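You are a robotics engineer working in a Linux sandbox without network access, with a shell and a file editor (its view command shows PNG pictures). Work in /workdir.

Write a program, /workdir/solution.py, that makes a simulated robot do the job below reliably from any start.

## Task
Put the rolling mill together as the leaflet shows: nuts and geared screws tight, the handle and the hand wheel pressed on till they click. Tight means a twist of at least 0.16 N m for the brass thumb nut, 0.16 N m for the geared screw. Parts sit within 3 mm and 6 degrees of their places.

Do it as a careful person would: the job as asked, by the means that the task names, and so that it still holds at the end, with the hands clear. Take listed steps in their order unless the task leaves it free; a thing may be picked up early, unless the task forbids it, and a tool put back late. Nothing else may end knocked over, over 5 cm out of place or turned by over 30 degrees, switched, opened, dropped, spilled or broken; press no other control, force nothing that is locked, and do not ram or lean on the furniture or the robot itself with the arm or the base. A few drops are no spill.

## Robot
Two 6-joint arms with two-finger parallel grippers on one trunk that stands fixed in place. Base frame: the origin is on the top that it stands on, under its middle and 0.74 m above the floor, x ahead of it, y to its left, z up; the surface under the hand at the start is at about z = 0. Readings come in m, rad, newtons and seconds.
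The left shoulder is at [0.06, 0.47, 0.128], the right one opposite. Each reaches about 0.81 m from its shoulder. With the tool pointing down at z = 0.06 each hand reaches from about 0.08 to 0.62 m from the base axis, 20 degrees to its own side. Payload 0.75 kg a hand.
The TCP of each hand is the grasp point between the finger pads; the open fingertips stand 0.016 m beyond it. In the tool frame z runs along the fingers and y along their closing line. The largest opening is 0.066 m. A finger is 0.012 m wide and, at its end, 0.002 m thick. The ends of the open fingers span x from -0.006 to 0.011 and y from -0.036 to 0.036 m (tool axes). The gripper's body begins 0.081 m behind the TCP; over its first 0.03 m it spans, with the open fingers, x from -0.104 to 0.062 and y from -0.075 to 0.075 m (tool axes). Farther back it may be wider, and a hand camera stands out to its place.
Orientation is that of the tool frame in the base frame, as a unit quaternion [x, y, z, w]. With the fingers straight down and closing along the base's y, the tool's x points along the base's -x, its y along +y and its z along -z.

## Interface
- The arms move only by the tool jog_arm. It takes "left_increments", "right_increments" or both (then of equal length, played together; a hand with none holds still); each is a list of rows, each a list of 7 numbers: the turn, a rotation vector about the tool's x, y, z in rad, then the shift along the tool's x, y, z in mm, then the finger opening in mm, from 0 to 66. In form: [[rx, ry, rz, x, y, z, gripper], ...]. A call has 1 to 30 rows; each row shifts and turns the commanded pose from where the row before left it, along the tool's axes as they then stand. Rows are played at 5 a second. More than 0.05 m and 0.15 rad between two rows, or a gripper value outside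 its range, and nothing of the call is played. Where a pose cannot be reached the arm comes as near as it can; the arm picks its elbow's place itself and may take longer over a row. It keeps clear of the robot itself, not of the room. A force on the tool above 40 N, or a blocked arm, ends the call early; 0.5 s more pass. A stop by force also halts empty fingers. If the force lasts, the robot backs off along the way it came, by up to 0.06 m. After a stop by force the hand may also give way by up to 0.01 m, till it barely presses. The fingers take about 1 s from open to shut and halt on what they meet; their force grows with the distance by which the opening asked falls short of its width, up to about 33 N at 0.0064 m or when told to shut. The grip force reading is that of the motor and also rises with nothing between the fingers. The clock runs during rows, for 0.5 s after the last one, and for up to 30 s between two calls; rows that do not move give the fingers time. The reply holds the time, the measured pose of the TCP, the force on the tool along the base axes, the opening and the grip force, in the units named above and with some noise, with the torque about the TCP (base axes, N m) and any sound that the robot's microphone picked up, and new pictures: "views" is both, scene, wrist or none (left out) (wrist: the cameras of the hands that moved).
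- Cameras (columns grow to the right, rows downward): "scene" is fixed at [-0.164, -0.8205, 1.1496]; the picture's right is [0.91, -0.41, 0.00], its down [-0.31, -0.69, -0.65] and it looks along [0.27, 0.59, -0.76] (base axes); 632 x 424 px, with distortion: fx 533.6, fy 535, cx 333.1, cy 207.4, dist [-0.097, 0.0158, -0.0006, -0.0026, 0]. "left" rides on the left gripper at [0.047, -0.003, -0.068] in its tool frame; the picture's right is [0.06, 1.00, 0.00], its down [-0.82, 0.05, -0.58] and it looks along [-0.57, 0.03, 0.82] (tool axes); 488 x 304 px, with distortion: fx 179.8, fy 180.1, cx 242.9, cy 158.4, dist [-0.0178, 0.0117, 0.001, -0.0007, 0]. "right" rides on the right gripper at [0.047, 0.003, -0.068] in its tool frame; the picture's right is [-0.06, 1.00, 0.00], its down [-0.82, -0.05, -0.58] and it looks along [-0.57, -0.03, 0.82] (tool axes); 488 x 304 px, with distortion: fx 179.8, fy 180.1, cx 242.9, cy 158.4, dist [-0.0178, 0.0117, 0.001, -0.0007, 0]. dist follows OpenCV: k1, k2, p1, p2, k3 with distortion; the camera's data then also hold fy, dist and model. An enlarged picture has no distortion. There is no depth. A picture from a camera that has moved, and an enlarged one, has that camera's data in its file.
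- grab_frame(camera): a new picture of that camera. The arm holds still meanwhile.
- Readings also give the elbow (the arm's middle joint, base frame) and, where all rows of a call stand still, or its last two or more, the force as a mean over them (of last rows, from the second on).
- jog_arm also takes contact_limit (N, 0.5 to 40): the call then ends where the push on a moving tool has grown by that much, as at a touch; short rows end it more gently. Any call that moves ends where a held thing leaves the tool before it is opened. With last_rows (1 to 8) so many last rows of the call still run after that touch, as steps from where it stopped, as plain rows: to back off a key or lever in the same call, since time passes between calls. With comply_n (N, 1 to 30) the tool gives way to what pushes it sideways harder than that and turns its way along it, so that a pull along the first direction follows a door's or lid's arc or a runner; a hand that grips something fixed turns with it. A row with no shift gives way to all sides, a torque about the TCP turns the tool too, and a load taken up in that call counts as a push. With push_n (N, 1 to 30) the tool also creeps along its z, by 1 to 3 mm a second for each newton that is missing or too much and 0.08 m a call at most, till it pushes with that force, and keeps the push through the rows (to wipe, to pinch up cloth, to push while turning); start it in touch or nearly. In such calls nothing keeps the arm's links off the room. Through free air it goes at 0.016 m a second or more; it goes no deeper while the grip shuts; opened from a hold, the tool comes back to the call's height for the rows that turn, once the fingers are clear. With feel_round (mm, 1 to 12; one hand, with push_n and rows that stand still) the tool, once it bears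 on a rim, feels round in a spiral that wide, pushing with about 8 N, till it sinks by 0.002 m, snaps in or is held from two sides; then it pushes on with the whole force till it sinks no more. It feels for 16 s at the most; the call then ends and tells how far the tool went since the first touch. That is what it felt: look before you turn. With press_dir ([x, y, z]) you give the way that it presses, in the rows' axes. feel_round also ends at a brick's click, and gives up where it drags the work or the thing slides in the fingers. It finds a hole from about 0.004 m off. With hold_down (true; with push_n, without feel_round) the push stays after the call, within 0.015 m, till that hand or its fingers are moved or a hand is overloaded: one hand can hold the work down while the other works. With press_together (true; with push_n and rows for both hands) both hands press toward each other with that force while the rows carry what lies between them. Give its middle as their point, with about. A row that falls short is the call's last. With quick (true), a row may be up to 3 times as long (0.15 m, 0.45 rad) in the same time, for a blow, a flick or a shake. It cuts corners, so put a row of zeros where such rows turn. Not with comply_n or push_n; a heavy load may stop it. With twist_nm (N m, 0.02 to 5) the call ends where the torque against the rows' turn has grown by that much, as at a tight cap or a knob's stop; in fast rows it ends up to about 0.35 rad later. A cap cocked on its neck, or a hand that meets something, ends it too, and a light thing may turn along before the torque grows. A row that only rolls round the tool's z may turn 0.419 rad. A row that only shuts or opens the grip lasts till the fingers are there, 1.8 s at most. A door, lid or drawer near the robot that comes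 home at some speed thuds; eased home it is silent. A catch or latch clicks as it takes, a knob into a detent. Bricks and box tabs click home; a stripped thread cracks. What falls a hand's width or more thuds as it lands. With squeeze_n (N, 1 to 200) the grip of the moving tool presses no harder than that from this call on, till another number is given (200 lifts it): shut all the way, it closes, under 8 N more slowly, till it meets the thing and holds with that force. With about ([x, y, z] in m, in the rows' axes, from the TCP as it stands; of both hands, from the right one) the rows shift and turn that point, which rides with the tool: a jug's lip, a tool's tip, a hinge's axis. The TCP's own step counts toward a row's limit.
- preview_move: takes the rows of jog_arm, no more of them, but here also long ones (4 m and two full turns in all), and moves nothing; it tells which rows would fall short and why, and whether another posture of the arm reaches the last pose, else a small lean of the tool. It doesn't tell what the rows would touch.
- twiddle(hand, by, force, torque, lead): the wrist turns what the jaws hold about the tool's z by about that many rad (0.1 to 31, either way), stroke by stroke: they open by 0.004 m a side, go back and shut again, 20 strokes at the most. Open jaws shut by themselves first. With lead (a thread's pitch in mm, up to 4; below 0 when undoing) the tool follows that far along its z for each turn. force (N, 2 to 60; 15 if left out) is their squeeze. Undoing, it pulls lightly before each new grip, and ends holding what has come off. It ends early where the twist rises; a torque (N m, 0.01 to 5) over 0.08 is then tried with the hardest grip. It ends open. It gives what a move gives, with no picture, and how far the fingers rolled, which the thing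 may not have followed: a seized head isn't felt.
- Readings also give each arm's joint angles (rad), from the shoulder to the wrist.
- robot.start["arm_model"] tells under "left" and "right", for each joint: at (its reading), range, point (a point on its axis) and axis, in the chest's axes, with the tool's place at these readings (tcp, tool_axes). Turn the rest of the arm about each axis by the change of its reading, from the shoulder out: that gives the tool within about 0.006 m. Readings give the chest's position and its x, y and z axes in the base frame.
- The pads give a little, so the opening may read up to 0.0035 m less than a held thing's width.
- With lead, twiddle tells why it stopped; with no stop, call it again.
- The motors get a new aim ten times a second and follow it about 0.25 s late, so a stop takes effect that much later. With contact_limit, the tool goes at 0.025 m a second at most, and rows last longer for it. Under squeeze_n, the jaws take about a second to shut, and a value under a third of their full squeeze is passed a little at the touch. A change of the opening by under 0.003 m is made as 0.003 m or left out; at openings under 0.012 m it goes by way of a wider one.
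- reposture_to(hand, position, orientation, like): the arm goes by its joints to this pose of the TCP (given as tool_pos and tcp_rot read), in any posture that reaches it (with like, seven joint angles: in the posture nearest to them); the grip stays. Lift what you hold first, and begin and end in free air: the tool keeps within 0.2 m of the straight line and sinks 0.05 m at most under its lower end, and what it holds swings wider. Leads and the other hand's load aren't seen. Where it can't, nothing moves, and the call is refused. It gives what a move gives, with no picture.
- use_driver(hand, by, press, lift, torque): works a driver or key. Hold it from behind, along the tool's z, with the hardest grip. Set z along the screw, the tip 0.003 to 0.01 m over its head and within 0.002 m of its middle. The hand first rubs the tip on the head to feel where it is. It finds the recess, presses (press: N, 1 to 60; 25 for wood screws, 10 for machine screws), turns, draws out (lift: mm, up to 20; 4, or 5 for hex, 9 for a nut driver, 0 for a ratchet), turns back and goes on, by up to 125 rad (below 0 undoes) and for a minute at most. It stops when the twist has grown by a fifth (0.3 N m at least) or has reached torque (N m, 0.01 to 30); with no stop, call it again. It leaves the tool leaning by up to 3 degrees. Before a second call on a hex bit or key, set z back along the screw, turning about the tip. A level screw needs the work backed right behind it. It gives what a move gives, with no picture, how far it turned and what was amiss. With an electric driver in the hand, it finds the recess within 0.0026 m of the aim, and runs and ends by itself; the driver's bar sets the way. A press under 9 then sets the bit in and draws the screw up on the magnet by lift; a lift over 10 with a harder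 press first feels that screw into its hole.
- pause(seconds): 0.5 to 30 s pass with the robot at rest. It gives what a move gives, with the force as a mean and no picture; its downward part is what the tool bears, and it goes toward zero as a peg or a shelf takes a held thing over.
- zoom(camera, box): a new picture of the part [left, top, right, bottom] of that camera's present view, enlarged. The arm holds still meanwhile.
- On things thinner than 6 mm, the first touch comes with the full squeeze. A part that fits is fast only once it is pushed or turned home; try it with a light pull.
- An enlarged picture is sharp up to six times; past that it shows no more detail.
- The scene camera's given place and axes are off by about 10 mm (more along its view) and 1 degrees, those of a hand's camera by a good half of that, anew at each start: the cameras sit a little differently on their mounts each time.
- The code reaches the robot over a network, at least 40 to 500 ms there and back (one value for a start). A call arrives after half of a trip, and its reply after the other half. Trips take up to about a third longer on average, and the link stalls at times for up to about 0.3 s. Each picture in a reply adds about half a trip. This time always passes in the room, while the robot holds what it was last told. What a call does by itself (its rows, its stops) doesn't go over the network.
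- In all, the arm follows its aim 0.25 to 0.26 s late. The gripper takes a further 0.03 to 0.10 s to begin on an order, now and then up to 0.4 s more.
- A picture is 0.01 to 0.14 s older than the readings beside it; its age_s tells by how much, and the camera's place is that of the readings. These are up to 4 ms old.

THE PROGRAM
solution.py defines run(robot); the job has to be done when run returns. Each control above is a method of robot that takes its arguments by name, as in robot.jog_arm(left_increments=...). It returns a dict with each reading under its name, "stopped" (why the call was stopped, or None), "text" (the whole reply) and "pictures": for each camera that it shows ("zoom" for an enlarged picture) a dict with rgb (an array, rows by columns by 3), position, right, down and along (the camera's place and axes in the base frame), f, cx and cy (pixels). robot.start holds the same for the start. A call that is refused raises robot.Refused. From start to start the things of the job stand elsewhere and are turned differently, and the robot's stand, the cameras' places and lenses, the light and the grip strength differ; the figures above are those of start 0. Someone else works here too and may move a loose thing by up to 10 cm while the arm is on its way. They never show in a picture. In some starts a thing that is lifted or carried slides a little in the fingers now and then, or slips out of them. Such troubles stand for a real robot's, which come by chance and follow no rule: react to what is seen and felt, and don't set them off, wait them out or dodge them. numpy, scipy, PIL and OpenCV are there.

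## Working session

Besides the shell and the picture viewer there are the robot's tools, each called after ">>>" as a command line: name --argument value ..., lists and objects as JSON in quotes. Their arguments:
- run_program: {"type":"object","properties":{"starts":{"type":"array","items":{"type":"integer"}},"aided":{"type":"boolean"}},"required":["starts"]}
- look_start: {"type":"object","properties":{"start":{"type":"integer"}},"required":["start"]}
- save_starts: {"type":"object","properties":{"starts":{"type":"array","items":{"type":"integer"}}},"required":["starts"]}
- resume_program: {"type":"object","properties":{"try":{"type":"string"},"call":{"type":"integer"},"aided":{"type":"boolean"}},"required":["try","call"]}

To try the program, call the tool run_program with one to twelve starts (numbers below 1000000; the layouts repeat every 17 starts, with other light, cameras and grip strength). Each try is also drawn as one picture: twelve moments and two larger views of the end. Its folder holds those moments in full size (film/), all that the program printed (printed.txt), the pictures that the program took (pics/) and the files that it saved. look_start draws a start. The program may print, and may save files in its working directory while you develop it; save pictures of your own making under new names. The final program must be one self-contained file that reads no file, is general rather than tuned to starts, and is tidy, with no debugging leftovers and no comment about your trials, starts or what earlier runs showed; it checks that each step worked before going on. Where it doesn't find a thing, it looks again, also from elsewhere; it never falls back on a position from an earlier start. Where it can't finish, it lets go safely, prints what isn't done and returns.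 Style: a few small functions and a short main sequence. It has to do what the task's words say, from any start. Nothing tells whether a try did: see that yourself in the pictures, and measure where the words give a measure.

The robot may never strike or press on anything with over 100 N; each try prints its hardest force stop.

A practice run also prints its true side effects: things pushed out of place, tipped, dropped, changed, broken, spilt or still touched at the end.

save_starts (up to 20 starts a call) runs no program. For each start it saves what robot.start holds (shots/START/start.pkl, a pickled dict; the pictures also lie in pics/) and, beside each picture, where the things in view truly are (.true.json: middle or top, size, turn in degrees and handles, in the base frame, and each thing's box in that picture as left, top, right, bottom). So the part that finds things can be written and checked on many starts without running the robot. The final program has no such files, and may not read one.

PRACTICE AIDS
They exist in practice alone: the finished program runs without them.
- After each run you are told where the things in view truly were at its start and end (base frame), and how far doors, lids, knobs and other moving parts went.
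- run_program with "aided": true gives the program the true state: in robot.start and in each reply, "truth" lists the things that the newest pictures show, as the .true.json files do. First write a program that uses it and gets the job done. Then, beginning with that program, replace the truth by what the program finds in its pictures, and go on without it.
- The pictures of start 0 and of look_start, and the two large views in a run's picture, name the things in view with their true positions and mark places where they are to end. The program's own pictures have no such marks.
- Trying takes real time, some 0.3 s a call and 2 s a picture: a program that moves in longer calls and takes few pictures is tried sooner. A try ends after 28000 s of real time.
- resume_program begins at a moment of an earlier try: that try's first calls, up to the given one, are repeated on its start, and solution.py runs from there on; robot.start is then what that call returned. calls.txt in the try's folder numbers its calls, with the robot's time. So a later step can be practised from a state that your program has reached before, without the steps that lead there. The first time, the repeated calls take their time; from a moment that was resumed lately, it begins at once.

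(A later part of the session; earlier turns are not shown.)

View /workdir/pics/ends.png

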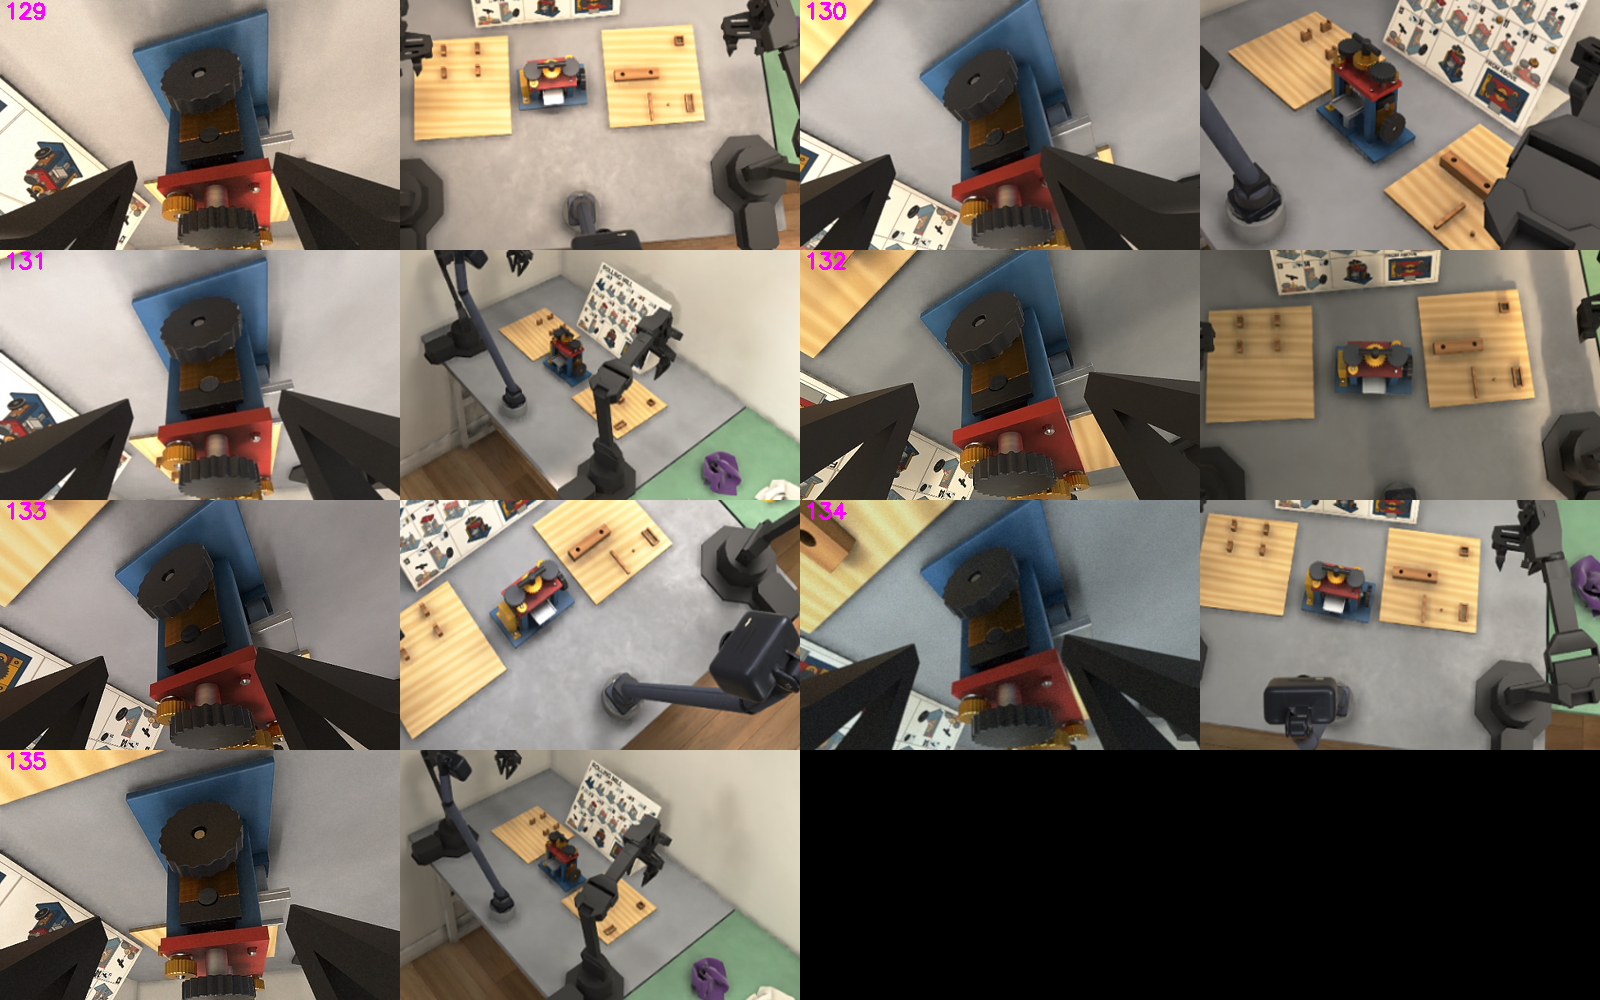

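View /workdir/pics/m.png

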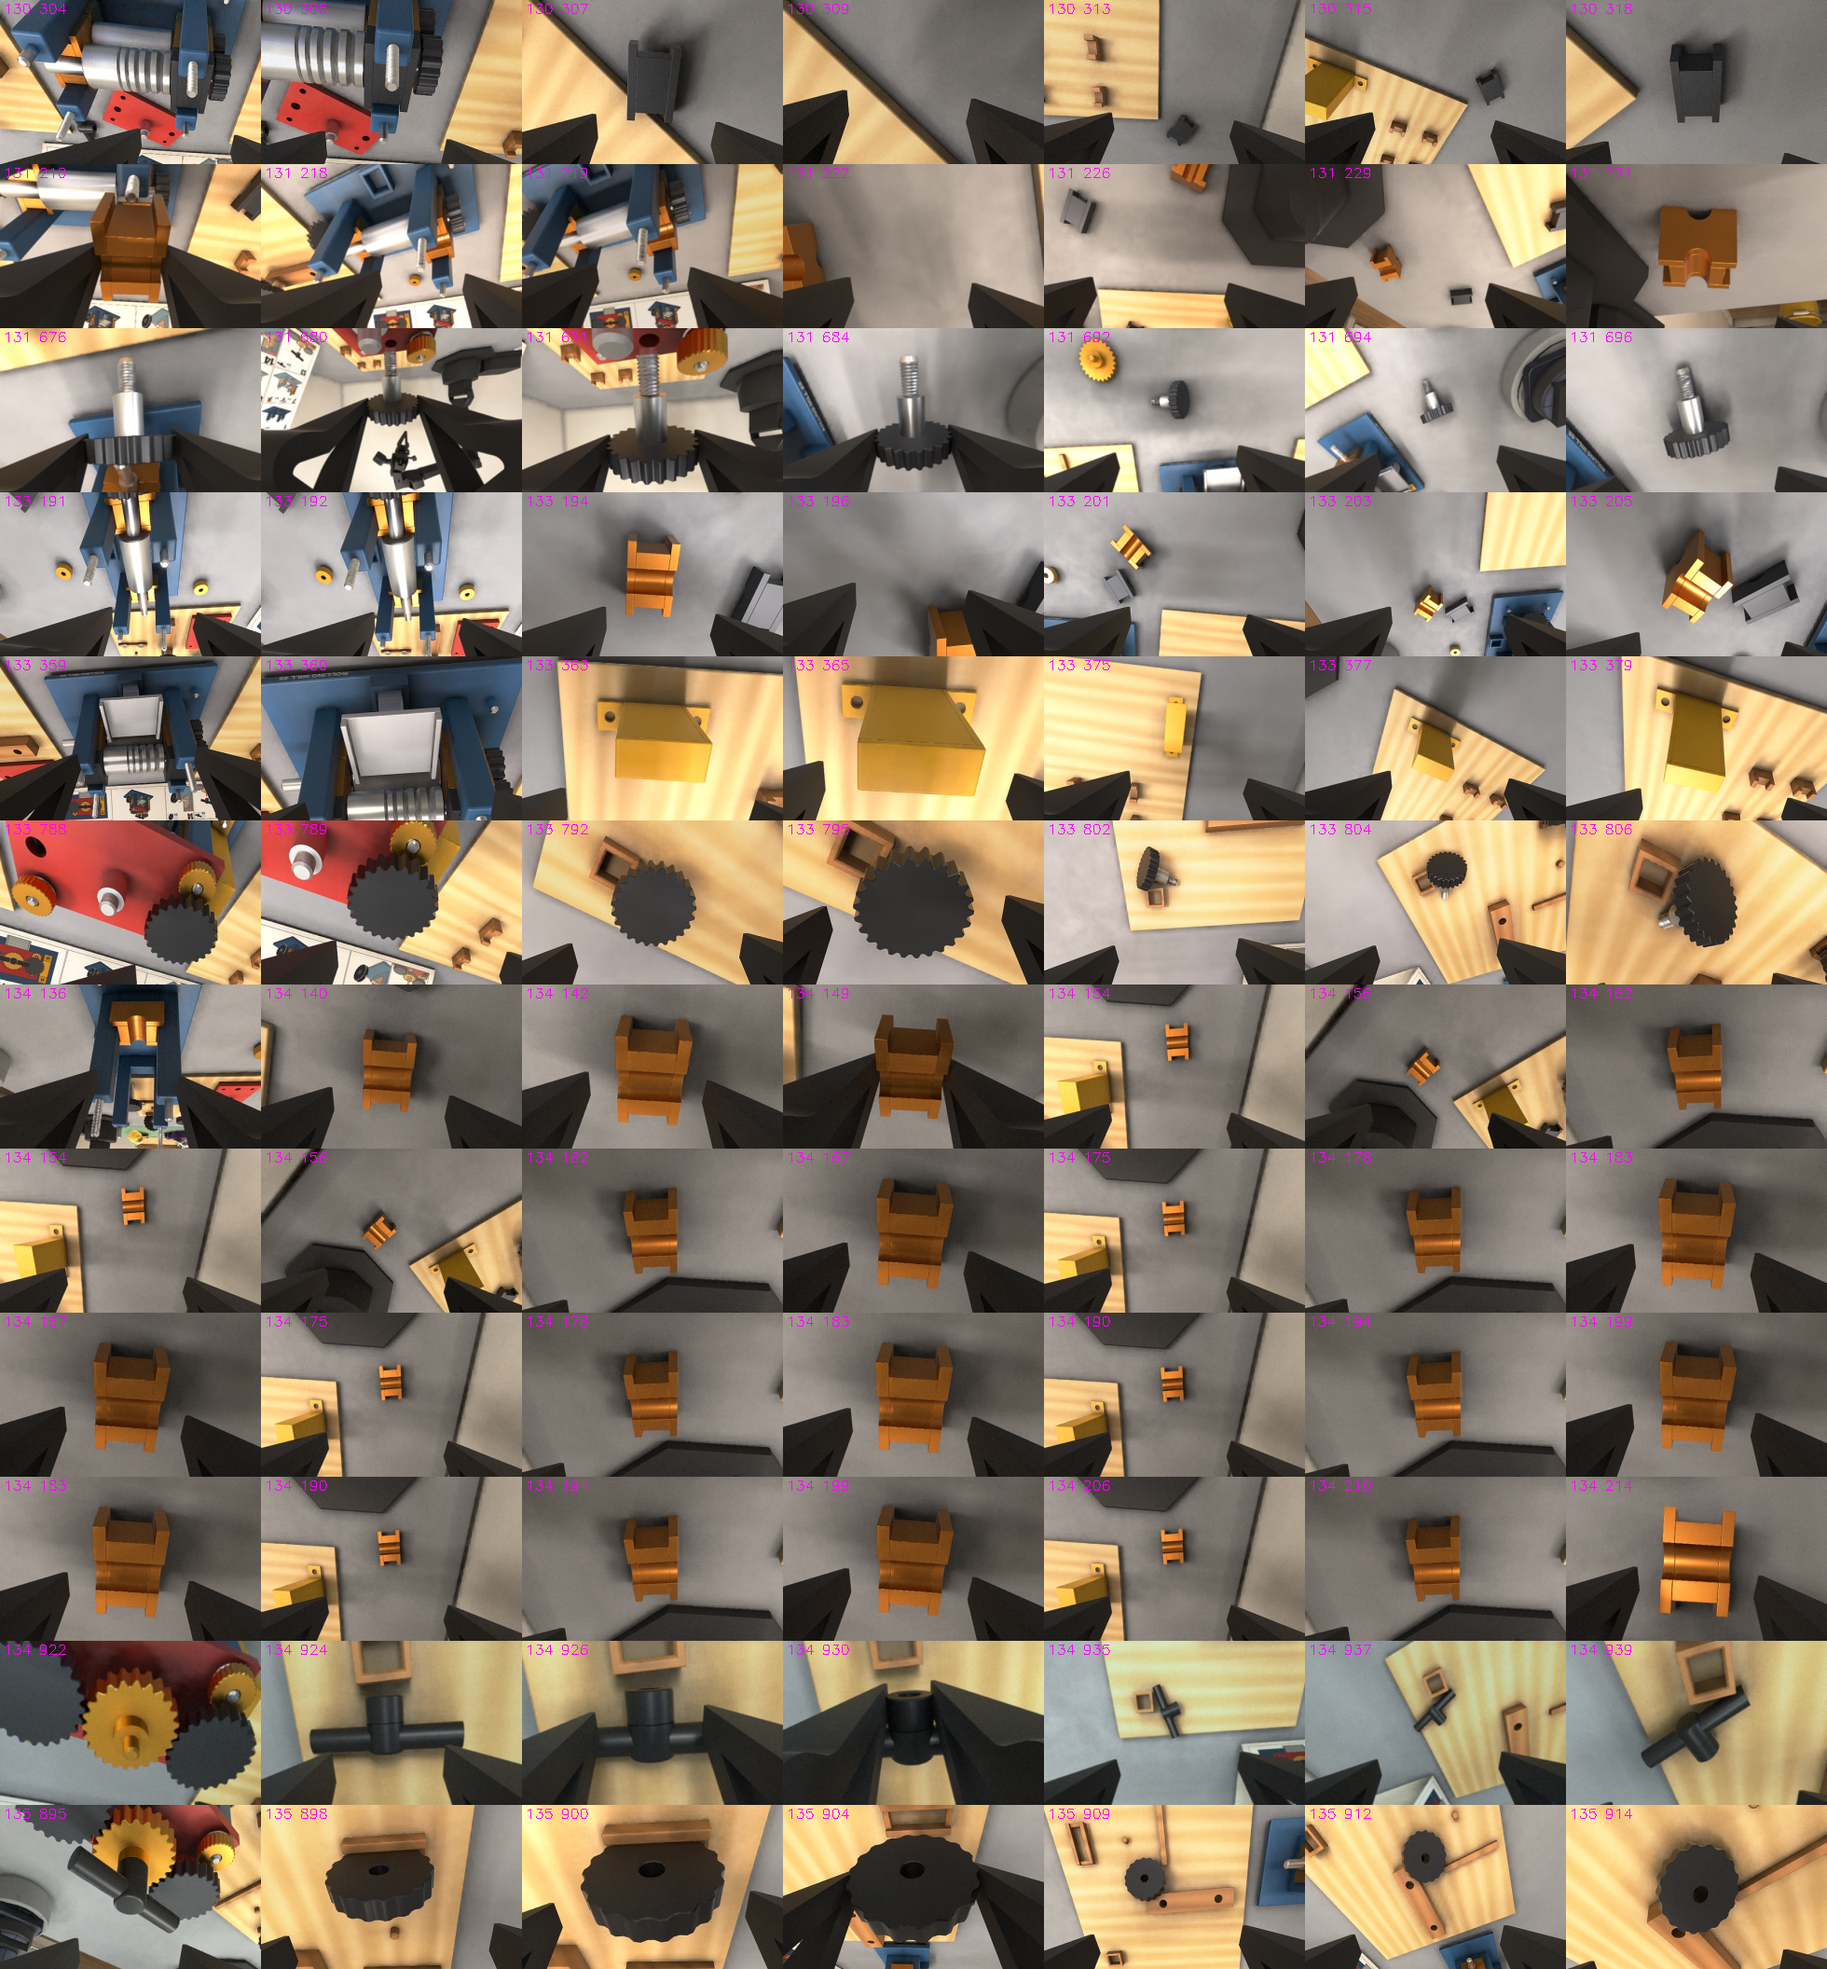

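```bash
cd /workdir; cmp runs/033_start119/solution.py solution.py && cmp runs/034_start135/solution.py solution.py && echo "identical to tested"; grep -niE "truth|trial|debug|dbg|open\(|pickle|imwrite|sleep|layout|start [0-9]" solution.py; grep -n "#" solution.py | grep -v "# ------" | cut -c1-170; python -m py_compile solution.py && echo compiles
```

```text
identical to tested
675:# where the boards' holders may carry a part
1371:# where the fingers pinch: the point, the closing line, the width there and how far the fingertips go past the point
1387:REGRASP, RISKS = 3.0, {SCREW: 15, WASHER: 40, TABLE: 1.5, PLAIN: 15, GROOVED: 15, HANDLE: 3}  # the cost of setting a part down
2195:THREADS = {NUT: (1.25, 21.6, 5, 15), SCREW: (1.5, 49, 41, 8)}  # lead, width of the head, height of the fingertips, light squeeze
2196:STROKE, FREE_RUN = 5.2, 34.0  # rad: one turn of the wrist, and how far a thread surely runs before it seats
2197:TIGHT, ENOUGH = 0.25, 0.19  # N m: the twist aimed at, and the least that will do if the fingers slip
compiles
```

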